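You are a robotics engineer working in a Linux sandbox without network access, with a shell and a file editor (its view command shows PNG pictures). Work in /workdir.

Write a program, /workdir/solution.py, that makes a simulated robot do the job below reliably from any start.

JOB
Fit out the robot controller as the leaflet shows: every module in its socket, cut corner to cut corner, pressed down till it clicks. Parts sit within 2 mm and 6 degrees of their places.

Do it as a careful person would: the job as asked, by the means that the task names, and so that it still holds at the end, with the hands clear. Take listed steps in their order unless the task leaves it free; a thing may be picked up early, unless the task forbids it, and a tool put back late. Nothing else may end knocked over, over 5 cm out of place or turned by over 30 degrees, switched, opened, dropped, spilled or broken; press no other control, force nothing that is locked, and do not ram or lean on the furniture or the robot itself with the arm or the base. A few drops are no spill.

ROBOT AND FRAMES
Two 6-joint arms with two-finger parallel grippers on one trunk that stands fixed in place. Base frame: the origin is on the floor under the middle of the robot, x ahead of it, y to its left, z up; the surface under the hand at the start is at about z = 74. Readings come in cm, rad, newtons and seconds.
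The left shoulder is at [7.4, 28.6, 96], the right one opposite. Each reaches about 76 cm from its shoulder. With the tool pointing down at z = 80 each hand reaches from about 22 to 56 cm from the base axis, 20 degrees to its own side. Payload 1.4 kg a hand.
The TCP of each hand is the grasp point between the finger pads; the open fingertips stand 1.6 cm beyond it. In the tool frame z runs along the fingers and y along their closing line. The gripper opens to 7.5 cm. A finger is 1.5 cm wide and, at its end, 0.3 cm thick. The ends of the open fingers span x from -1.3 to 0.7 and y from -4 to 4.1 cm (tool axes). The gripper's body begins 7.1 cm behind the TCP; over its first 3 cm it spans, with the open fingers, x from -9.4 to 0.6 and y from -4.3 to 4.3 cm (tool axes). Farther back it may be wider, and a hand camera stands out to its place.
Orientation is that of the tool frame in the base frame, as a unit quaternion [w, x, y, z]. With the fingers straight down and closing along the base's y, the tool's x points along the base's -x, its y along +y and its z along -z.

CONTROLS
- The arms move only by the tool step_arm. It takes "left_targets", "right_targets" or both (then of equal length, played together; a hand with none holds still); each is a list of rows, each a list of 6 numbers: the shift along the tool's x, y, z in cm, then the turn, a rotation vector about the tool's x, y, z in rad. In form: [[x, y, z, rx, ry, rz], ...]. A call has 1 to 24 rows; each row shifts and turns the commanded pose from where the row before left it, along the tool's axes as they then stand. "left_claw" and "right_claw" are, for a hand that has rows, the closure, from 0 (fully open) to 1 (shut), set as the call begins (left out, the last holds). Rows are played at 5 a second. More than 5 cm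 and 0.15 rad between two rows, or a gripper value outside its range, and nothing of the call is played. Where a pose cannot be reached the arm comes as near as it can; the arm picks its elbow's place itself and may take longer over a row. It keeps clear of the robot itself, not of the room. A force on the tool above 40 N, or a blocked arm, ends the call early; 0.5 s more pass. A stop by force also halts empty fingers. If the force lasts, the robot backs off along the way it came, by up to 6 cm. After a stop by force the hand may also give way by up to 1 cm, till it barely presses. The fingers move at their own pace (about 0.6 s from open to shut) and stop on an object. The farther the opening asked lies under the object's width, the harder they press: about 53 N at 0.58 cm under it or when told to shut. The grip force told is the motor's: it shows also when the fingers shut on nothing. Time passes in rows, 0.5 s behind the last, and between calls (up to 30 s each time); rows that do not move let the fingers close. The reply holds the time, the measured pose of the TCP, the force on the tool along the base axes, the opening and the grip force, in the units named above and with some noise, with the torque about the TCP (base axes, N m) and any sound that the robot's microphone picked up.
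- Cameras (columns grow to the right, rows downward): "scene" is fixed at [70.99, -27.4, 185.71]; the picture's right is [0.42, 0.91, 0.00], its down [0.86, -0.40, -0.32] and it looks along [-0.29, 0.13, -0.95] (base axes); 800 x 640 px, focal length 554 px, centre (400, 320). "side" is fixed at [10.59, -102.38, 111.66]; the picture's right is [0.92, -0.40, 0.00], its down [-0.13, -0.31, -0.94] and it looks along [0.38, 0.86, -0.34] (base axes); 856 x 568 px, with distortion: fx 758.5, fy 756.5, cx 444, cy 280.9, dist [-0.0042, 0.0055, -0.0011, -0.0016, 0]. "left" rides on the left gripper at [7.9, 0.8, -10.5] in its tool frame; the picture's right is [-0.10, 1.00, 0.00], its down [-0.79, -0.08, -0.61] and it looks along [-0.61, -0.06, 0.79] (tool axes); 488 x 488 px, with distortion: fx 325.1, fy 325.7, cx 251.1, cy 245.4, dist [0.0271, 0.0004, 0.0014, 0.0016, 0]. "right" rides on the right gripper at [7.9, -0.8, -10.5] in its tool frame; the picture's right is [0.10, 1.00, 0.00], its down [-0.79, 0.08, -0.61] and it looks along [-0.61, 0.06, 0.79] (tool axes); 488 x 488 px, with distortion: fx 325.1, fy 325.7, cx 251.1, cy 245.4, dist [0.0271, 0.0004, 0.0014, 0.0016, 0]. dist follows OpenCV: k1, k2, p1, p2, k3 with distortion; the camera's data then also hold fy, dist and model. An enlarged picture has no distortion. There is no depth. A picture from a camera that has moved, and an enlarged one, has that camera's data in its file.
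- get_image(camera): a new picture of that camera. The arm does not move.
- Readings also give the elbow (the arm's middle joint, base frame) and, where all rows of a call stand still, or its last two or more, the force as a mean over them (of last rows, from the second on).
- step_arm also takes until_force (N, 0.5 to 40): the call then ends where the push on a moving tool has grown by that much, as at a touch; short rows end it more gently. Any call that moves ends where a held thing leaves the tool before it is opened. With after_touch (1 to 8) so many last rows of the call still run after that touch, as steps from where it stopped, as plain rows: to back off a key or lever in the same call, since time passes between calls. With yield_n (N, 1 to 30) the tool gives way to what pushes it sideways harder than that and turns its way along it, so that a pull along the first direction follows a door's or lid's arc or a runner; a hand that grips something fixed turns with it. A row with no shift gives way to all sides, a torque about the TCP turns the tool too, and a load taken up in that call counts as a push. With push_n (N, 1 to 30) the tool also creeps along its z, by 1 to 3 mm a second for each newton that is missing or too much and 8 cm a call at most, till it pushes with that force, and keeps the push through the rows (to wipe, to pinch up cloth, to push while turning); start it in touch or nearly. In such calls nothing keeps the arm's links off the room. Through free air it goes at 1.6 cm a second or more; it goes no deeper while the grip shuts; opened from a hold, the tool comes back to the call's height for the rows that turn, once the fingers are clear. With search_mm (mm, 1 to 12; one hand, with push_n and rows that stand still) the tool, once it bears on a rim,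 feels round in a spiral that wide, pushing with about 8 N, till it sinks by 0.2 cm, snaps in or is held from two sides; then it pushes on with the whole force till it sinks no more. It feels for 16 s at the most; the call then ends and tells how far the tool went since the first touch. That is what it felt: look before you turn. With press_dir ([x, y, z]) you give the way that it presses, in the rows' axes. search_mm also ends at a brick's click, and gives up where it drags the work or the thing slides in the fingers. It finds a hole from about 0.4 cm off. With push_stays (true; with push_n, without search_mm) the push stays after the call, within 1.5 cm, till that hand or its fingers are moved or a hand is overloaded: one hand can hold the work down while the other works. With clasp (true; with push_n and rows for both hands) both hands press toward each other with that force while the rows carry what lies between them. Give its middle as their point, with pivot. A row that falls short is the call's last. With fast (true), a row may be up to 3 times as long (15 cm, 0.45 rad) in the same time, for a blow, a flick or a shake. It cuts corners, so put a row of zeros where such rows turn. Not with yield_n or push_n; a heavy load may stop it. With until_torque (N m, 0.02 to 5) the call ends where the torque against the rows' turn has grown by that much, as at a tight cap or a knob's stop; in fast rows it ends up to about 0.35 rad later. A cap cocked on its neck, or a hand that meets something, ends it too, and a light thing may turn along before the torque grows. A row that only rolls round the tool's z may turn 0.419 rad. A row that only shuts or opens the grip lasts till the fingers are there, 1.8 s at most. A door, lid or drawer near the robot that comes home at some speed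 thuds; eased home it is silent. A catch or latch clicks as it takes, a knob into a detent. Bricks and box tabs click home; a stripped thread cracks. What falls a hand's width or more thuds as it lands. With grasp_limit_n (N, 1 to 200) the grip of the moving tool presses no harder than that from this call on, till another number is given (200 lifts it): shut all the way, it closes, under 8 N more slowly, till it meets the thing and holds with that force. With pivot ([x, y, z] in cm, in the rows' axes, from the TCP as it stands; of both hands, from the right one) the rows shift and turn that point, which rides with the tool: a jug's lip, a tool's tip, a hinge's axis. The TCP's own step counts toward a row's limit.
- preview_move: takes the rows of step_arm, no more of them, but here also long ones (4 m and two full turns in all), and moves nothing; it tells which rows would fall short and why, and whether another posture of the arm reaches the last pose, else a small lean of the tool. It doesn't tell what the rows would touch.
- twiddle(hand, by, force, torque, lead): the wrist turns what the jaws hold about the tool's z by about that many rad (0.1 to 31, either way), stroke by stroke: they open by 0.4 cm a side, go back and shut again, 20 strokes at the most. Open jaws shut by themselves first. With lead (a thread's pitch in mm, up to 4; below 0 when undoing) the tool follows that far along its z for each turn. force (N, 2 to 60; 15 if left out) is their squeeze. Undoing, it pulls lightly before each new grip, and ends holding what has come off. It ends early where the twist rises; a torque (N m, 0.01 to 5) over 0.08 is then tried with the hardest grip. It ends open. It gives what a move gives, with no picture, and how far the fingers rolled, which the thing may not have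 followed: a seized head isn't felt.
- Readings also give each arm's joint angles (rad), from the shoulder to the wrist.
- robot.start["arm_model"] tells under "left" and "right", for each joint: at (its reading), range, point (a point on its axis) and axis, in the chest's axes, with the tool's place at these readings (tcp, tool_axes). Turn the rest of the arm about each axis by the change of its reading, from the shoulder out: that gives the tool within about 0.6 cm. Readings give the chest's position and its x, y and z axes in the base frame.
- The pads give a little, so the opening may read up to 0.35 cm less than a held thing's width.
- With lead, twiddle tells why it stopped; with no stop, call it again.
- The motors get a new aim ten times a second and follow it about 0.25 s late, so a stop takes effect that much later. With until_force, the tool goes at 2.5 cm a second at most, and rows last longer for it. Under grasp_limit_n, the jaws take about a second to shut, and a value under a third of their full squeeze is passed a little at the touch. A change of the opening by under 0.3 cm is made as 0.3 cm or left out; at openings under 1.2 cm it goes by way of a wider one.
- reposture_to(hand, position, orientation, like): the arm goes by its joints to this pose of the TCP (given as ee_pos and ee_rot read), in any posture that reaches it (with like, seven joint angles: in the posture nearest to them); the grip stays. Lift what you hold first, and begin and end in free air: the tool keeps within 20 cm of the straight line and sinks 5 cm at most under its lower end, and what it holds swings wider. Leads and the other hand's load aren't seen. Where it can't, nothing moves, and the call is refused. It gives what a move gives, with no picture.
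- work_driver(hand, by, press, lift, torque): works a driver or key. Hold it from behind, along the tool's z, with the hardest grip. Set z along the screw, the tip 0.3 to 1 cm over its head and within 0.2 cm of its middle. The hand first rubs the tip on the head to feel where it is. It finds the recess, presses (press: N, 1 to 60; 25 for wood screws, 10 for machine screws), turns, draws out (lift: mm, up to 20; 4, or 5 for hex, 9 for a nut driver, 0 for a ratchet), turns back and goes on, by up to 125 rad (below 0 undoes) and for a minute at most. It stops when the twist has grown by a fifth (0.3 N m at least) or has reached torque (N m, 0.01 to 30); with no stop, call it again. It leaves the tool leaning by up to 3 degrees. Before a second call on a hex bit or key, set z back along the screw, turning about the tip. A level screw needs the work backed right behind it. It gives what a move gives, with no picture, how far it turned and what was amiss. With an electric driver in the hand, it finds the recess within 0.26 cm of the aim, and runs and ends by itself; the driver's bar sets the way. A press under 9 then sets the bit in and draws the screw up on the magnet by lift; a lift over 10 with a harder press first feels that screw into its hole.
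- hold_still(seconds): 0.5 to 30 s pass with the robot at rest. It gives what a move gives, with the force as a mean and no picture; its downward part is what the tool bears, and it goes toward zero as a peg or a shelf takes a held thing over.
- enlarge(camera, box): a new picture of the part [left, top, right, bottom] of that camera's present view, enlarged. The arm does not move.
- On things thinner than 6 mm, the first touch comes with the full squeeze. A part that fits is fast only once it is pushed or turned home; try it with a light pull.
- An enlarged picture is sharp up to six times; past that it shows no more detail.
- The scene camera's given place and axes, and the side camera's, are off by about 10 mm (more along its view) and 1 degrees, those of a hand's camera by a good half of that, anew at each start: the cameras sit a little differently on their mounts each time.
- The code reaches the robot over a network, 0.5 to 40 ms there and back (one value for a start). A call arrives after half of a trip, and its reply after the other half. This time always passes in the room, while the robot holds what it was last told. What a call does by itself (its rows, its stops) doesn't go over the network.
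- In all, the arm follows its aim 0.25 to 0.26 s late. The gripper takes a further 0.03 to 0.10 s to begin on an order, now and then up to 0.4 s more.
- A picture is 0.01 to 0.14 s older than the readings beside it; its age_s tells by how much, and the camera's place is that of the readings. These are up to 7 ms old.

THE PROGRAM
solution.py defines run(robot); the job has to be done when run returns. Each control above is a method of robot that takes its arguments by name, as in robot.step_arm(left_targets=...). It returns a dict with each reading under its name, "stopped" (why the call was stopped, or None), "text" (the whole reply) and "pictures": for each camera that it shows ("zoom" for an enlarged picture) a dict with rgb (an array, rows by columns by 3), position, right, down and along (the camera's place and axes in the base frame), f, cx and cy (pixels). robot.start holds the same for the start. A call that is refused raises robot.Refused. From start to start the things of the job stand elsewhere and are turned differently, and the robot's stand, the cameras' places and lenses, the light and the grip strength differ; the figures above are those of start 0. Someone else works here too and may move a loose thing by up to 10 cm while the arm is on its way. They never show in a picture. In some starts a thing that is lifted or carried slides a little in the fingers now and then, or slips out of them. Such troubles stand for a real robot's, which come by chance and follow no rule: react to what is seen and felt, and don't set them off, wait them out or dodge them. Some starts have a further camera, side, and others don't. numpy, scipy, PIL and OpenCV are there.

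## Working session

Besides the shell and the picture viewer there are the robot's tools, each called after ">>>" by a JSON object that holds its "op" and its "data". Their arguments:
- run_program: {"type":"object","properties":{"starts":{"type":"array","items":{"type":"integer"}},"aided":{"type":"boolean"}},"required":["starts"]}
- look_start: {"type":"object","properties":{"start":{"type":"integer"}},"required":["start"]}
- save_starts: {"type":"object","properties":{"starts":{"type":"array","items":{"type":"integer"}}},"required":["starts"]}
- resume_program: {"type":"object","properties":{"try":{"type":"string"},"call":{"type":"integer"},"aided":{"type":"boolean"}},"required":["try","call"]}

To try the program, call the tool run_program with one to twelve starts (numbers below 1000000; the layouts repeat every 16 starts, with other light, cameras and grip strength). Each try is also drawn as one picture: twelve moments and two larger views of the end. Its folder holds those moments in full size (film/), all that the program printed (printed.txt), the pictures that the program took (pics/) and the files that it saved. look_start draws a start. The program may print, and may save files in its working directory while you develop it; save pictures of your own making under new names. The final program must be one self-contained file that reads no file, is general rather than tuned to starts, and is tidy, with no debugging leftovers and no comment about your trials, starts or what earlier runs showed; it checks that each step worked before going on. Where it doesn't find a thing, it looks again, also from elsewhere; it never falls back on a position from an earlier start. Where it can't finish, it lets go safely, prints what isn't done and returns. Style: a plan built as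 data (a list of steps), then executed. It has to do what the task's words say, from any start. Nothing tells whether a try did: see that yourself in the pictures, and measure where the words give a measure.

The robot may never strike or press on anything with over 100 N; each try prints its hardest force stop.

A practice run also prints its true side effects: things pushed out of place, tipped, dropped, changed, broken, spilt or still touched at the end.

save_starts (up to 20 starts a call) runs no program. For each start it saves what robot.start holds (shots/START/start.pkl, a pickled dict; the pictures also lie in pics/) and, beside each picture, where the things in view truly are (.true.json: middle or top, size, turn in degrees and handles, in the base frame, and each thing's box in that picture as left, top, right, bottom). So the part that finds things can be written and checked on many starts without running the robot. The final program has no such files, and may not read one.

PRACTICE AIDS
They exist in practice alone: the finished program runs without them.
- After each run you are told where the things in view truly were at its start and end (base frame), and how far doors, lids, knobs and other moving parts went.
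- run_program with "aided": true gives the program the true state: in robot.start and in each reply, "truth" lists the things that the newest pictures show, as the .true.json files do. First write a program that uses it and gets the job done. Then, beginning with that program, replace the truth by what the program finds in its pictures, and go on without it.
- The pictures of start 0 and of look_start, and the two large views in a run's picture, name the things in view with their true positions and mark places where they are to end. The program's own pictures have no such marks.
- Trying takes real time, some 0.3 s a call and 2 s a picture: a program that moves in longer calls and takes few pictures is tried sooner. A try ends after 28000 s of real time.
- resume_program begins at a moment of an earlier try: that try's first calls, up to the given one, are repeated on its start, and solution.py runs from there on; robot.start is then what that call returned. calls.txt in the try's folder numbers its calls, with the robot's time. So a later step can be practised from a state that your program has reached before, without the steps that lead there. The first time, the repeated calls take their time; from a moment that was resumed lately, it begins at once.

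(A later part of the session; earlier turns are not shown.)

>>> {"op": "run_program", "data": {"starts": [2,3,4,5,6,7,9,11,12,13,14,15]}}

```text
start 2: the program ran to its end; ended at 1890 s after 1600 calls; force stops 1, the hardest at 40 N; side effects: none; picture: runs/018_start2/film.png
truly, at the start (base frame, cm): power supply middle [76.6, 23.6, 76.0], turned 168.0 degrees; processor module middle [37.7, -19.1, 75.0], turned 112.0 degrees; large amplifier middle [37.4, -4.5, 75.3], turned -137.0 degrees; small amplifier middle [44.0, -57.1, 75.0], turned 134.0 degrees; large amplifier middle [62.9, 24.9, 75.3], turned 7.0 degrees; small amplifier middle [58.4, -41.2, 75.0], turned -106.0 degrees; large amplifier middle [40.9, 48.3, 75.3], turned 47.0 degrees; small amplifier middle [35.0, -32.1, 75.0], turned 112.0 degrees; safety relay middle [40.9, 9.9, 75.1], turned 142.0 degrees; fuse carrier middle [54.3, 23.8, 74.7], turned -80.0 degrees; safety relay middle [55.5, 40.4, 75.1], turned -89.0 degrees; fuse carrier middle [42.4, 29.9, 74.7], turned 91.0 degrees; backup battery middle [48.6, -42.3, 75.2], turned -139.0 degrees; green terminal block middle [62.8, -32.3, 74.9], turned -161.0 degrees; red terminal block middle [73.0, -44.2, 74.9], turned -21.0 degrees; grey terminal block middle [40.3, -48.2, 74.9], turned -136.0 degrees
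truly, at the end (base frame, cm): power supply middle [59.1, 10.0, 78.5], turned -90.0 degrees; processor module middle [59.1, 4.8, 78.4], turned -90.0 degrees; large amplifier middle [59.1, -4.4, 78.7], turned -90.0 degrees; small amplifier middle [59.1, -13.5, 78.0], turned -90.0 degrees; large amplifier middle [59.1, 0.3, 78.7], turned -90.0 degrees; small amplifier middle [59.1, -21.7, 78.0], turned -90.0 degrees; large amplifier middle [59.1, -9.1, 78.7], turned -90.0 degrees; small amplifier middle [59.1, -17.6, 78.0], turned -90.0 degrees; safety relay middle [50.3, 10.8, 77.3], turned -90.0 degrees; fuse carrier middle [50.3, -2.4, 76.8], turned -90.0 degrees; safety relay middle [50.3, 6.2, 77.3], turned -90.0 degrees; fuse carrier middle [50.3, 1.6, 76.8], turned -90.0 degrees; backup battery middle [50.3, -6.8, 77.2], turned -90.0 degrees; green terminal block middle [50.3, -11.6, 76.8], turned -90.0 degrees; red terminal block middle [50.3, -16.3, 76.7], turned -90.0 degrees; grey terminal block middle [50.3, -21.0, 76.7], turned -90.0 degrees
Every module has clicked into its socket.

start 3: the program ran to its end; ended at 1523 s after 1218 calls; force stops 0; side effects: none; picture: runs/018_start3/film.png
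truly, at the start (base frame, cm): power supply middle [59.5, 33.8, 76.0], turned 143.0 degrees; processor module middle [30.1, -29.3, 75.0], turned 145.0 degrees; large amplifier middle [45.4, 40.2, 75.3], turned 51.0 degrees; small amplifier middle [26.5, -44.4, 75.0], turned 180.0 degrees; large amplifier middle [61.8, 43.9, 75.3], turned 89.0 degrees; small amplifier middle [69.9, -38.4, 75.0], turned 110.0 degrees; large amplifier middle [59.2, 19.1, 75.3], turned 161.0 degrees; small amplifier middle [46.4, -49.4, 75.0], turned 72.0 degrees; safety relay middle [34.8, 38.0, 75.1], turned -154.0 degrees; fuse carrier middle [50.4, 31.4, 74.7], turned -92.0 degrees; safety relay middle [49.6, 19.4, 75.1], turned 69.0 degrees; fuse carrier middle [36.4, 17.2, 74.7], turned 40.0 degrees; backup battery middle [55.0, -42.6, 75.2], turned -92.0 degrees; green terminal block middle [33.0, -3.1, 74.9], turned 76.0 degrees; red terminal block middle [62.0, -64.3, 74.9], turned 64.0 degrees; grey terminal block middle [30.6, -59.3, 74.9], turned 9.0 degrees
truly, at the end (base frame, cm): power supply middle [54.1, 5.0, 78.4], turned -90.0 degrees; processor module middle [54.1, -0.2, 78.4], turned -90.0 degrees; large amplifier middle [54.1, -9.4, 78.7], turned -90.0 degrees; small amplifier middle [54.1, -26.7, 78.0], turned -90.0 degrees; large amplifier middle [54.1, -14.1, 78.7], turned -90.0 degrees; small amplifier middle [54.1, -18.5, 78.0], turned -90.0 degrees; large amplifier middle [54.1, -4.7, 78.7], turned -90.0 degrees; small amplifier middle [54.1, -22.6, 78.0], turned -90.0 degrees; safety relay middle [45.3, 5.8, 77.3], turned -90.0 degrees; fuse carrier middle [45.3, -3.4, 76.8], turned -90.0 degrees; safety relay middle [45.3, 1.2, 77.3], turned -90.0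 degrees; fuse carrier middle [45.3, -7.4, 76.8], turned -90.0 degrees; backup battery middle [45.3, -11.8, 77.3], turned -90.0 degrees; green terminal block middle [45.3, -16.6, 76.7], turned -90.0 degrees; red terminal block middle [45.3, -21.3, 76.7], turned -90.0 degrees; grey terminal block middle [45.3, -26.0, 76.8], turned -90.0 degrees
Every module has clicked into its socket.

start 4: the program ran to its end; ended at 1532 s after 1265 calls; force stops 0; side effects: none; picture: runs/018_start4/film.png
truly, at the start (base frame, cm): power supply middle [42.1, 29.4, 76.0], turned 146.0 degrees; processor module middle [50.3, -26.2, 75.0], turned -44.0 degrees; large amplifier middle [56.0, 26.8, 77.5], turned -83.0 degrees; small amplifier middle [52.9, -36.2, 75.0], turned 64.0 degrees; large amplifier middle [51.3, 34.8, 75.3], turned 6.0 degrees; small amplifier middle [36.5, -23.1, 75.0], turned 106.0 degrees; large amplifier middle [64.5, 35.8, 75.3], turned -10.0 degrees; small amplifier middle [30.6, -37.4, 75.0], turned -64.0 degrees; safety relay middle [61.1, 58.2, 75.1], turned 77.0 degrees; fuse carrier middle [23.1, 34.2, 74.7], turned 72.0 degrees; safety relay middle [32.0, 36.3, 75.1], turned -156.0 degrees; fuse carrier middle [31.2, 11.6, 74.7], turned 167.0 degrees; backup battery middle [64.3, -31.5, 75.2], turned -111.0 degrees; green terminal block middle [53.8, -44.0, 74.9], turned -108.0 degrees; red terminal block middle [38.8, -10.3, 74.9], turned -135.0 degrees; grey terminal block middle [74.8, -37.3, 74.9], turned -9.0 degrees
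truly, at the end (base frame, cm): power supply middle [54.1, 20.0, 78.4], turned -90.0 degrees; processor module middle [54.1, 14.8, 78.5], turned -90.0 degrees; large amplifier middle [54.1, 10.3, 78.7], turned -90.0 degrees; small amplifier middle [54.1, -3.5, 78.0], turned -90.0 degrees; large amplifier middle [54.1, 5.6, 78.7], turned -90.0 degrees; small amplifier middle [54.1, -7.6, 78.0], turned -90.0 degrees; large amplifier middle [54.1, 0.9, 78.7], turned -90.0 degrees; small amplifier middle [54.1, -11.7, 78.0], turned -90.0 degrees; safety relay middle [45.3, 16.2, 77.3], turned -90.0 degrees; fuse carrier middle [45.3, 7.6, 76.9], turned -90.0 degrees; safety relay middle [45.3, 20.8, 77.3], turned -90.0 degrees; fuse carrier middle [45.3, 11.6, 76.8], turned -90.0 degrees; backup battery middle [45.3, 3.2, 77.2], turned -90.0 degrees; green terminal block middle [45.3, -1.6, 76.8], turned -90.0 degrees; red terminal block middle [45.3, -6.3, 76.7], turned -90.0 degrees; grey terminal block middle [45.3, -11.0, 76.7], turned -90.0 degrees
Every module has clicked into its socket.

start 5: the program ran to its end; ended at 2688 s after 2482 calls; force stops 0; side effects: none; picture: runs/018_start5/film.png
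truly, at the start (base frame, cm): power supply middle [48.2, 33.5, 76.0], turned 103.0 degrees; processor module middle [22.4, -31.6, 75.0], turned 60.0 degrees; large amplifier middle [72.3, 46.8, 75.3], turned -24.0 degrees; small amplifier middle [48.2, -24.8, 75.0], turned -122.0 degrees; large amplifier middle [35.7, 49.3, 75.3], turned 28.0 degrees; small amplifier middle [36.5, -41.8, 75.0], turned 154.0 degrees; large amplifier middle [54.6, 44.7, 75.3], turned 13.0 degrees; small amplifier middle [58.5, -32.9, 75.0], turned 48.0 degrees; safety relay middle [57.6, 26.6, 75.1], turned 87.0 degrees; fuse carrier middle [27.8, 1.3, 74.7], turned -48.0 degrees; safety relay middle [31.4, 35.8, 75.1], turned 175.0 degrees; fuse carrier middle [33.8, 16.0, 74.7], turned 105.0 degrees; backup battery middle [49.8, -45.4, 75.2], turned -8.0 degrees; green terminal block middle [32.7, -4.8, 74.9], turned -42.0 degrees; red terminal block middle [62.5, -24.7, 74.9], turned 128.0 degrees; grey terminal block middle [32.4, -13.0, 74.9], turned 36.0 degrees
truly, at the end (base frame, cm): power supply middle [54.1, 15.0, 78.4], turned -90.0 degrees; processor module middle [54.1, 9.8, 78.4], turned -90.0 degrees; large amplifier middle [54.1, -4.1, 78.7], turned -90.0 degrees; small amplifier middle [54.1, -16.7, 78.0], turned -91.0 degrees; large amplifier middle [54.1, 5.3, 78.7], turned -90.0 degrees; small amplifier middle [54.1, -12.6, 78.0], turned -90.0 degrees; large amplifier middle [54.1, 0.6, 78.7], turned -90.0 degrees; small amplifier middle [54.1, -8.5, 78.0], turned -90.0 degrees; safety relay middle [45.3, 11.2, 77.3], turned -90.0 degrees; fuse carrier middle [45.3, 2.6, 76.8], turned -90.0 degrees; safety relay middle [45.3, 15.8, 77.4], turned -90.0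 degrees; fuse carrier middle [45.3, 6.6, 76.8], turned -90.0 degrees; backup battery middle [45.3, -1.8, 77.2], turned -89.0 degrees; green terminal block middle [36.2, -0.8, 75.5], turned -60.0 degrees; red terminal block middle [62.5, -24.7, 74.9], turned 128.0 degrees; grey terminal block middle [48.1, -24.8, 74.9], turned 84.0 degrees
Stopped: X1 is not filled, since the green terminal block does not go into X1.
Not clicked home: X1, X2, X3.

start 6: the program ran to its end; ended at 1737 s after 1414 calls; force stops 0; side effects: none; picture: runs/018_start6/film.png
truly, at the start (base frame, cm): power supply middle [41.3, 36.4, 76.0], turned -21.0 degrees; processor module middle [46.0, -38.4, 75.0], turned -29.0 degrees; large amplifier middle [48.2, 47.6, 75.3], turned -27.0 degrees; small amplifier middle [32.3, -12.4, 75.0], turned -165.0 degrees; large amplifier middle [64.2, 9.0, 75.3], turned -11.0 degrees; small amplifier middle [57.7, -42.3, 75.0], turned 16.0 degrees; large amplifier middle [33.8, 14.1, 75.3], turned -86.0 degrees; small amplifier middle [66.3, -32.2, 75.0], turned 100.0 degrees; safety relay middle [57.5, 30.1, 75.1], turned 160.0 degrees; fuse carrier middle [71.2, 30.6, 74.7], turned -103.0 degrees; safety relay middle [57.3, 40.1, 75.1], turned -89.0 degrees; fuse carrier middle [52.9, 20.7, 74.7], turned -33.0 degrees; backup battery middle [32.6, -35.5, 75.2], turned -51.0 degrees; green terminal block middle [48.2, -47.4, 74.9], turned 31.0 degrees; red terminal block middle [40.3, -50.5, 74.9], turned -84.0 degrees; grey terminal block middle [69.3, -50.2, 74.9], turned -7.0 degrees
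truly, at the end (base frame, cm): power supply middle [54.1, 9.9, 78.4], turned -90.0 degrees; processor module middle [54.1, 4.8, 78.4], turned -90.0 degrees; large amplifier middle [54.1, -4.2, 78.8], turned -90.0 degrees; small amplifier middle [54.1, -21.7, 78.0], turned -90.0 degrees; large amplifier middle [54.1, 0.3, 78.7], turned -90.0 degrees; small amplifier middle [54.1, -17.5, 78.0], turned -90.0 degrees; large amplifier middle [54.1, -9.0, 78.7], turned -90.0 degrees; small amplifier middle [54.1, -13.5, 78.0], turned -90.0 degrees; safety relay middle [45.3, 6.2, 77.3], turned -91.0 degrees; fuse carrier middle [45.3, -2.4, 76.8], turned -90.0 degrees; safety relay middle [45.3, 10.8, 77.3], turned -90.0 degrees; fuse carrier middle [45.3, 1.6, 76.8], turned -90.0 degrees; backup battery middle [45.3, -6.8, 77.2], turned -90.0 degrees; green terminal block middle [45.3, -11.6, 76.7], turned -90.0 degrees; red terminal block middle [45.3, -16.3, 76.7], turned -90.0 degrees; grey terminal block middle [45.3, -21.0, 76.7], turned -90.0 degrees
Every module has clicked into its socket.

start 7: the program ran to its end; ended at 1176 s after 928 calls; force stops 0; side effects: module relay is still touched; picture: runs/018_start7/film.png
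truly, at the start (base frame, cm): power supply middle [47.5, 52.4, 76.0], turned 32.0 degrees; processor module middle [44.4, -53.4, 75.0], turned 24.0 degrees; large amplifier middle [61.2, 20.3, 75.3], turned -127.0 degrees; small amplifier middle [29.6, -45.3, 75.0], turned 9.0 degrees; large amplifier middle [47.0, 22.0, 75.3], turned -34.0 degrees; small amplifier middle [55.3, -48.1, 75.0], turned -141.0 degrees; large amplifier middle [65.2, 37.0, 75.3], turned -159.0 degrees; small amplifier middle [68.3, -39.0, 75.0], turned -117.0 degrees; safety relay middle [29.2, 9.2, 75.1], turned 71.0 degrees; fuse carrier middle [53.0, 29.7, 74.7], turned -98.0 degrees; safety relay middle [34.1, 38.7, 75.1], turned -96.0 degrees; fuse carrier middle [38.2, 22.1, 74.7], turned 157.0 degrees; backup battery middle [32.6, -7.5, 75.2], turned 22.0 degrees; green terminal block middle [32.9, -31.8, 74.9], turned 88.0 degrees; red terminal block middle [42.7, -29.3, 74.9], turned 172.0 degrees; grey terminal block middle [32.6, -21.0, 74.9], turned 34.0 degrees
truly, at the end (base frame, cm): power supply middle [54.1, 10.0, 78.4], turned -90.0 degrees; processor module middle [54.1, 4.8, 78.4], turned -90.0 degrees; large amplifier middle [54.1, -4.5, 78.8], turned -90.0 degrees; small amplifier middle [54.1, -13.5, 78.1], turned -90.0 degrees; large amplifier middle [54.1, 0.3, 78.7], turned -90.0 degrees; small amplifier middle [54.1, -17.6, 78.0], turned -90.0 degrees; large amplifier middle [54.1, -9.1, 78.7], turned -90.0 degrees; small amplifier middle [54.1, -21.7, 78.0], turned -91.0 degrees; safety relay middle [34.9, -0.8, 76.6], turned 53.0 degrees; fuse carrier middle [53.0, 29.7, 74.7], turned -98.0 degrees; safety relay middle [45.3, 10.8, 77.3], turned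 -90.0 degrees; fuse carrier middle [38.2, 22.1, 74.7], turned 157.0 degrees; backup battery middle [32.6, -7.5, 75.2], turned 22.0 degrees; green terminal block middle [32.9, -31.8, 74.9], turned 88.0 degrees; red terminal block middle [42.7, -29.3, 74.9], turned 172.0 degrees; grey terminal block middle [32.6, -21.0, 74.9], turned 34.0 degrees
Stopped: K2 is not filled, since the right arm finds no free way.
Not clicked home: K2, F1, F2, BAT, X1, X2, X3.

start 9: the program ran to its end; ended at 1684 s after 1421 calls; force stops 0; side effects: none; picture: runs/018_start9/film.png
truly, at the start (base frame, cm): power supply middle [66.5, 45.3, 76.0], turned -29.0 degrees; processor module middle [34.7, -33.4, 75.0], turned -9.0 degrees; large amplifier middle [61.9, 30.2, 75.3], turned -32.0 degrees; small amplifier middle [59.6, -32.8, 75.0], turned -85.0 degrees; large amplifier middle [48.3, 55.5, 75.3], turned 113.0 degrees; small amplifier middle [49.2, -33.3, 75.0], turned -78.0 degrees; large amplifier middle [33.4, 36.0, 75.3], turned -79.0 degrees; small amplifier middle [31.3, -17.9, 75.0], turned -23.0 degrees; safety relay middle [45.9, 42.1, 75.1], turned 42.0 degrees; fuse carrier middle [45.5, 33.4, 74.7], turned -84.0 degrees; safety relay middle [55.2, 43.9, 75.1], turned 2.0 degrees; fuse carrier middle [31.4, 9.4, 74.7], turned 0.0 degrees; backup battery middle [44.6, -22.5, 75.2], turned -164.0 degrees; green terminal block middle [33.6, -4.4, 74.9], turned -90.0 degrees; red terminal block middle [69.0, -38.4, 74.9], turned 135.0 degrees; grey terminal block middle [46.9, -47.1, 74.9], turned 7.0 degrees
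truly, at the end (base frame, cm): power supply middle [54.1, 20.0, 78.4], turned -90.0 degrees; processor module middle [54.1, 14.8, 78.4], turned -90.0 degrees; large amplifier middle [54.1, 5.6, 78.7], turned -90.0 degrees; small amplifier middle [54.1, -11.7, 78.0], turned -91.0 degrees; large amplifier middle [54.1, 0.9, 78.7], turned -90.0 degrees; small amplifier middle [54.1, -3.5, 78.1], turned -90.0 degrees; large amplifier middle [54.1, 10.3, 78.7], turned -90.0 degrees; small amplifier middle [54.1, -7.6, 78.0], turned -91.0 degrees; safety relay middle [45.3, 16.2, 77.4], turned -90.0 degrees; fuse carrier middle [45.3, 11.6, 76.8], turned -90.0 degrees; safety relay middle [45.3, 20.8, 77.4], turned -90.0 degrees; fuse carrier middle [45.3, 7.6, 76.8], turned -90.0 degrees; backup battery middle [45.3, 3.2, 77.2], turned -90.0 degrees; green terminal block middle [45.3, -1.6, 76.7], turned -90.0 degrees; red terminal block middle [45.3, -6.3, 76.7], turned -90.0 degrees; grey terminal block middle [45.3, -11.0, 76.7], turned -91.0 degrees
Every module has clicked into its socket.

start 11: the program ran to its end; ended at 552 s after 422 calls; force stops 0; side effects: none; picture: runs/018_start11/film.png
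truly, at the start (base frame, cm): power supply middle [51.8, 27.3, 76.0], turned -138.0 degrees; processor module middle [65.4, -32.9, 75.0], turned -7.0 degrees; large amplifier middle [44.0, 43.5, 75.3], turned -65.0 degrees; small amplifier middle [37.9, 1.8, 75.0], turned 122.0 degrees; large amplifier middle [76.6, 35.2, 75.3], turned -126.0 degrees; small amplifier middle [49.5, -27.7, 75.0], turned -90.0 degrees; large amplifier middle [70.1, 52.8, 75.3], turned -83.0 degrees; small amplifier middle [34.4, -9.8, 75.0], turned -81.0 degrees; safety relay middle [71.7, 22.1, 75.1], turned -67.0 degrees; fuse carrier middle [57.2, 37.9, 74.7], turned 148.0 degrees; safety relay middle [40.1, 19.8, 75.1], turned -2.0 degrees; fuse carrier middle [64.4, 26.3, 74.7], turned -113.0 degrees; backup battery middle [57.0, -34.1, 75.2], turned 166.0 degrees; green terminal block middle [40.7, -32.2, 74.9], turned 58.0 degrees; red terminal block middle [60.6, -47.0, 74.9], turned -82.0 degrees; grey terminal block middle [36.8, -50.4, 74.9], turned 115.0 degrees
truly, at the end (base frame, cm): power supply middle [42.4, 11.0, 77.4], turned -121.0 degrees; processor module middle [65.4, -32.9, 75.0], turned -7.0 degrees; large amplifier middle [44.0, 43.5, 75.3], turned -65.0 degrees; small amplifier middle [37.9, 1.8, 75.0], turned 122.0 degrees; large amplifier middle [75.6, 44.5, 75.3], turned -124.0 degrees; small amplifier middle [49.5, -27.7, 75.0], turned -90.0 degrees; large amplifier middle [70.1, 52.8, 75.3], turned -83.0 degrees; small amplifier middle [34.4, -9.8, 75.0], turned -81.0 degrees; safety relay middle [67.7, 22.0, 75.1], turned -79.0 degrees; fuse carrier middle [57.2, 37.9, 74.7], turned 148.0 degrees; safety relay middle [40.1, 19.8, 75.1], turned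 -2.0 degrees; fuse carrier middle [64.4, 26.3, 74.7], turned -113.0 degrees; backup battery middle [57.0, -34.1, 75.2], turned 166.0 degrees; green terminal block middle [40.7, -32.2, 74.9], turned 58.0 degrees; red terminal block middle [60.6, -47.0, 74.9], turned -82.0 degrees; grey terminal block middle [36.8, -50.4, 74.9], turned 115.0 degrees
Stopped: PSU is not filled, since no power supply is found.
Not clicked home: PSU, CPU, J1, J2, J3, J4, J5, J6, K1, K2, F1, F2, BAT, X1, X2, X3.

start 12: the program ran to its end; ended at 1968 s after 1624 calls; force stops 1, the hardest at 65 N; side effects: none; picture: runs/018_start12/film.png
truly, at the start (base frame, cm): power supply middle [46.5, 52.6, 76.0], turned -71.0 degrees; processor module middle [55.3, -23.1, 75.0], turned 35.0 degrees; large amplifier middle [33.4, 9.0, 75.3], turned 58.0 degrees; small amplifier middle [36.7, -2.1, 75.0], turned -6.0 degrees; large amplifier middle [61.5, 35.6, 75.3], turned -154.0 degrees; small amplifier middle [37.9, -20.7, 75.0], turned 28.0 degrees; large amplifier middle [57.2, 49.3, 75.3], turned 168.0 degrees; small amplifier middle [76.5, -32.1, 75.0], turned 56.0 degrees; safety relay middle [65.5, 51.8, 75.1], turned -135.0 degrees; fuse carrier middle [52.7, 30.6, 74.7], turned 29.0 degrees; safety relay middle [26.4, 33.7, 75.1], turned -54.0 degrees; fuse carrier middle [44.5, 28.6, 74.7], turned -151.0 degrees; backup battery middle [47.7, -48.1, 75.2], turned 50.0 degrees; green terminal block middle [54.9, -36.3, 74.9], turned -102.0 degrees; red terminal block middle [59.3, -31.6, 74.9], turned 170.0 degrees; grey terminal block middle [41.7, -30.1, 74.9], turned -119.0 degrees
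truly, at the end (base frame, cm): power supply middle [59.1, 19.9, 78.4], turned -90.0 degrees; processor module middle [59.1, 14.8, 78.4], turned -90.0 degrees; large amplifier middle [59.1, 10.3, 78.7], turned -90.0 degrees; small amplifier middle [59.1, -11.7, 78.0], turned -90.0 degrees; large amplifier middle [59.1, 0.9, 78.7], turned -90.0 degrees; small amplifier middle [59.1, -3.5, 78.0], turned -90.0 degrees; large amplifier middle [59.1, 5.6, 78.7], turned -90.0 degrees; small amplifier middle [59.1, -7.6, 78.0], turned -90.0 degrees; safety relay middle [50.3, 16.2, 77.3], turned -90.0 degrees; fuse carrier middle [50.3, 7.6, 76.9], turned -90.0 degrees; safety relay middle [50.3, 20.8, 77.3], turned -90.0 degrees; fuse carrier middle [50.3, 11.6, 76.8], turned -90.0 degrees; backup battery middle [50.3, 3.2, 77.2], turned -90.0 degrees; green terminal block middle [50.3, -1.6, 76.7], turned -90.0 degrees; red terminal block middle [50.3, -6.3, 76.7], turned -90.0 degrees; grey terminal block middle [50.3, -11.0, 76.7], turned -90.0 degrees
Every module has clicked into its socket.

start 13: the program ran to its end; ended at 1784 s after 1466 calls; force stops 0; side effects: none; picture: runs/018_start13/film.png
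truly, at the start (base frame, cm): power supply middle [71.4, 33.9, 76.0], turned 108.0 degrees; processor module middle [54.6, -56.4, 75.0], turned 129.0 degrees; large amplifier middle [33.4, -16.0, 75.3], turned 92.0 degrees; small amplifier middle [33.2, -45.0, 75.0], turned -120.0 degrees; large amplifier middle [26.3, 20.3, 75.3], turned 107.0 degrees; small amplifier middle [31.8, -27.8, 75.0], turned 62.0 degrees; large amplifier middle [51.7, 23.5, 75.3], turned 49.0 degrees; small amplifier middle [31.2, -56.2, 75.0], turned -34.0 degrees; safety relay middle [39.2, 23.2, 75.1], turned 139.0 degrees; fuse carrier middle [52.3, 35.4, 74.7], turned -48.0 degrees; safety relay middle [64.9, 46.0, 75.1], turned -92.0 degrees; fuse carrier middle [58.5, 14.3, 74.7], turned -79.0 degrees; backup battery middle [59.6, -35.3, 75.2], turned -139.0 degrees; green terminal block middle [48.9, -35.6, 74.9], turned 32.0 degrees; red terminal block middle [58.2, -46.2, 74.9], turned -65.0 degrees; grey terminal block middle [44.3, -60.0, 74.9], turned 133.0 degrees
truly, at the end (base frame, cm): power supply middle [54.1, 5.0, 78.4], turned -90.0 degrees; processor module middle [54.1, -0.3, 78.4], turned -90.0 degrees; large amplifier middle [54.1, -4.7, 78.7], turned -90.0 degrees; small amplifier middle [54.1, -22.6, 78.0], turned -90.0 degrees; large amplifier middle [54.1, -14.1, 78.7], turned -90.0 degrees; small amplifier middle [54.1, -26.7, 78.0], turned -91.0 degrees; large amplifier middle [54.1, -9.4, 78.7], turned -90.0 degrees; small amplifier middle [54.1, -18.5, 78.0], turned -90.0 degrees; safety relay middle [45.3, 5.8, 77.3], turned -90.0 degrees; fuse carrier middle [45.3, -3.4, 76.8], turned -90.0 degrees; safety relay middle [45.3, 1.2, 77.3], turned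 -90.0 degrees; fuse carrier middle [45.3, -7.4, 76.9], turned -90.0 degrees; backup battery middle [45.3, -11.8, 77.2], turned -90.0 degrees; green terminal block middle [45.3, -16.6, 76.7], turned -90.0 degrees; red terminal block middle [45.3, -21.3, 76.7], turned -90.0 degrees; grey terminal block middle [45.3, -26.0, 76.7], turned -90.0 degrees
Every module has clicked into its socket.

start 14: the program ran to its end; ended at 1704 s after 1407 calls; force stops 0; side effects: none; picture: runs/018_start14/film.png
truly, at the start (base frame, cm): power supply middle [63.9, 45.0, 76.0], turned 49.0 degrees; processor module middle [54.4, -37.8, 75.0], turned -140.0 degrees; large amplifier middle [62.5, 20.8, 75.3], turned -138.0 degrees; small amplifier middle [57.2, -28.2, 75.0], turned -19.0 degrees; large amplifier middle [51.6, 44.2, 75.3], turned -97.0 degrees; small amplifier middle [36.7, -56.6, 75.0], turned 170.0 degrees; large amplifier middle [51.6, 31.0, 75.3], turned -117.0 degrees; small amplifier middle [24.7, -32.3, 75.0], turned 16.0 degrees; safety relay middle [30.9, 33.7, 75.1], turned -22.0 degrees; fuse carrier middle [37.3, 43.2, 74.7], turned -111.0 degrees; safety relay middle [27.7, 12.8, 75.1], turned 40.0 degrees; fuse carrier middle [50.2, 21.8, 74.7], turned 104.0 degrees; backup battery middle [36.2, -30.7, 75.2], turned 66.0 degrees; green terminal block middle [37.8, -16.0, 74.9], turned -104.0 degrees; red terminal block middle [29.6, -11.9, 74.9], turned 117.0 degrees; grey terminal block middle [70.5, -42.2, 74.9], turned 66.0 degrees
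truly, at the end (base frame, cm): power supply middle [54.1, 10.0, 78.4], turned -90.0 degrees; processor module middle [54.1, 4.8, 78.4], turned -90.0 degrees; large amplifier middle [54.1, -9.1, 78.7], turned -90.0 degrees; small amplifier middle [54.1, -17.6, 78.0], turned -90.0 degrees; large amplifier middle [54.1, -4.4, 78.7], turned -90.0 degrees; small amplifier middle [54.1, -13.5, 78.0], turned -90.0 degrees; large amplifier middle [54.1, 0.2, 78.7], turned -90.0 degrees; small amplifier middle [54.1, -21.7, 78.0], turned -90.0 degrees; safety relay middle [45.3, 10.8, 77.3], turned -90.0 degrees; fuse carrier middle [45.3, 1.6, 76.8], turned -90.0 degrees; safety relay middle [45.3, 6.2, 77.3], turned -90.0 degrees; fuse carrier middle [45.3, -2.4, 76.8], turned -90.0 degrees; backup battery middle [45.3, -6.8, 77.2], turned -90.0 degrees; green terminal block middle [45.3, -11.6, 76.7], turned -89.0 degrees; red terminal block middle [45.3, -16.3, 76.7], turned -90.0 degrees; grey terminal block middle [45.3, -21.0, 76.7], turned -90.0 degrees
Every module has clicked into its socket.

start 15: the program ran to its end; ended at 1666 s after 1414 calls; force stops 0; side effects: none; picture: runs/018_start15/film.png
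truly, at the start (base frame, cm): power supply middle [46.5, 37.9, 76.0], turned -5.0 degrees; processor module middle [29.8, -29.4, 75.0], turned -169.0 degrees; large amplifier middle [34.4, 34.6, 75.3], turned 177.0 degrees; small amplifier middle [29.9, 10.0, 75.0], turned -101.0 degrees; large amplifier middle [34.6, 55.6, 75.3], turned 164.0 degrees; small amplifier middle [32.3, -6.1, 75.0], turned 100.0 degrees; large amplifier middle [51.3, 51.6, 75.3], turned -27.0 degrees; small amplifier middle [54.4, -21.9, 75.0], turned -163.0 degrees; safety relay middle [59.4, 60.8, 75.1], turned 76.0 degrees; fuse carrier middle [63.5, 40.0, 74.7], turned -174.0 degrees; safety relay middle [37.3, 3.2, 75.1], turned 179.0 degrees; fuse carrier middle [66.0, 33.8, 74.7], turned 135.0 degrees; backup battery middle [45.8, -26.0, 75.2], turned -18.0 degrees; green terminal block middle [46.4, -34.8, 74.9], turned 101.0 degrees; red terminal block middle [43.1, -17.1, 74.9], turned 124.0 degrees; grey terminal block middle [60.6, -32.5, 74.9], turned -56.0 degrees
truly, at the end (base frame, cm): power supply middle [54.1, 25.0, 78.4], turned -90.0 degrees; processor module middle [54.1, 19.8, 78.4], turned -90.0 degrees; large amplifier middle [54.1, 15.3, 78.7], turned -90.0 degrees; small amplifier middle [54.1, 1.5, 78.0], turned -90.0 degrees; large amplifier middle [54.1, 10.6, 78.7], turned -90.0 degrees; small amplifier middle [54.1, -2.6, 78.0], turned -90.0 degrees; large amplifier middle [54.1, 6.0, 78.7], turned -90.0 degrees; small amplifier middle [54.1, -6.7, 78.0], turned -90.0 degrees; safety relay middle [45.3, 21.2, 77.3], turned -90.0 degrees; fuse carrier middle [45.3, 16.6, 76.8], turned -90.0 degrees; safety relay middle [45.3, 25.8, 77.3], turned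 -90.0 degrees; fuse carrier middle [45.3, 12.6, 76.9], turned -90.0 degrees; backup battery middle [45.3, 8.2, 77.2], turned -90.0 degrees; green terminal block middle [45.3, 3.4, 76.7], turned -90.0 degrees; red terminal block middle [45.3, -1.3, 76.7], turned -90.0 degrees; grey terminal block middle [45.3, -6.0, 76.7], turned -90.0 degrees
Every module has clicked into its socket.
```

```bash
cd /workdir; ls; wc -l src/*.py; cat dev/sum.sh dev/seg.sh; ls -d runs/* 2>/dev/null | tail -20
```

```text
dev
pics
runs
shots
solution.py
src
start0
v
  128 src/10_geometry.py
  153 src/20_arms.py
  230 src/30_views.py
   55 src/32_gripper.py
  127 src/35_models.py
  187 src/40_finding.py
   82 src/45_space.py
  293 src/50_planning.py
  225 src/55_hand.py
  225 src/60_cell.py
  228 src/70_handling.py
   87 src/80_job.py
 2020 total
#!/bin/bash
# summary of the last N runs
cd /workdir/runs; for d in $(ls -d [0-9]* | tail -${1:-1}); do echo "== $d plans $(grep -c PLAN $d/log.txt) snaps $(grep -c 'heard: snap' $d/log.txt) $(tail -1 $d/printed.txt | cut -c1-100)"; grep -E "TROUBLE|STOPPED|TEXT|Error|survey missing \['|PRESS [^h]|PLAN (drag|tamp)|touch False" $d/log.txt | grep -v "heard: snap$" | grep -v "arm was stopped" | cut -c1-130; done; date
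#!/bin/bash
# seg.sh run from to
awk -v a=$2 -v b=$3 '{n=substr($1,2)+0; if(n>=a&&n<=b) print}' /workdir/runs/$1/log.txt | cut -c1-${4:-170}
runs/013_start1
runs/013_start10
runs/013_start11
runs/013_start6
runs/014_start6
runs/015_start6
runs/016_start11
runs/017_start11
runs/018_start11
runs/018_start12
runs/018_start13
runs/018_start14
runs/018_start15
runs/018_start2
runs/018_start3
runs/018_start4
runs/018_start5
runs/018_start6
runs/018_start7
runs/018_start9
```

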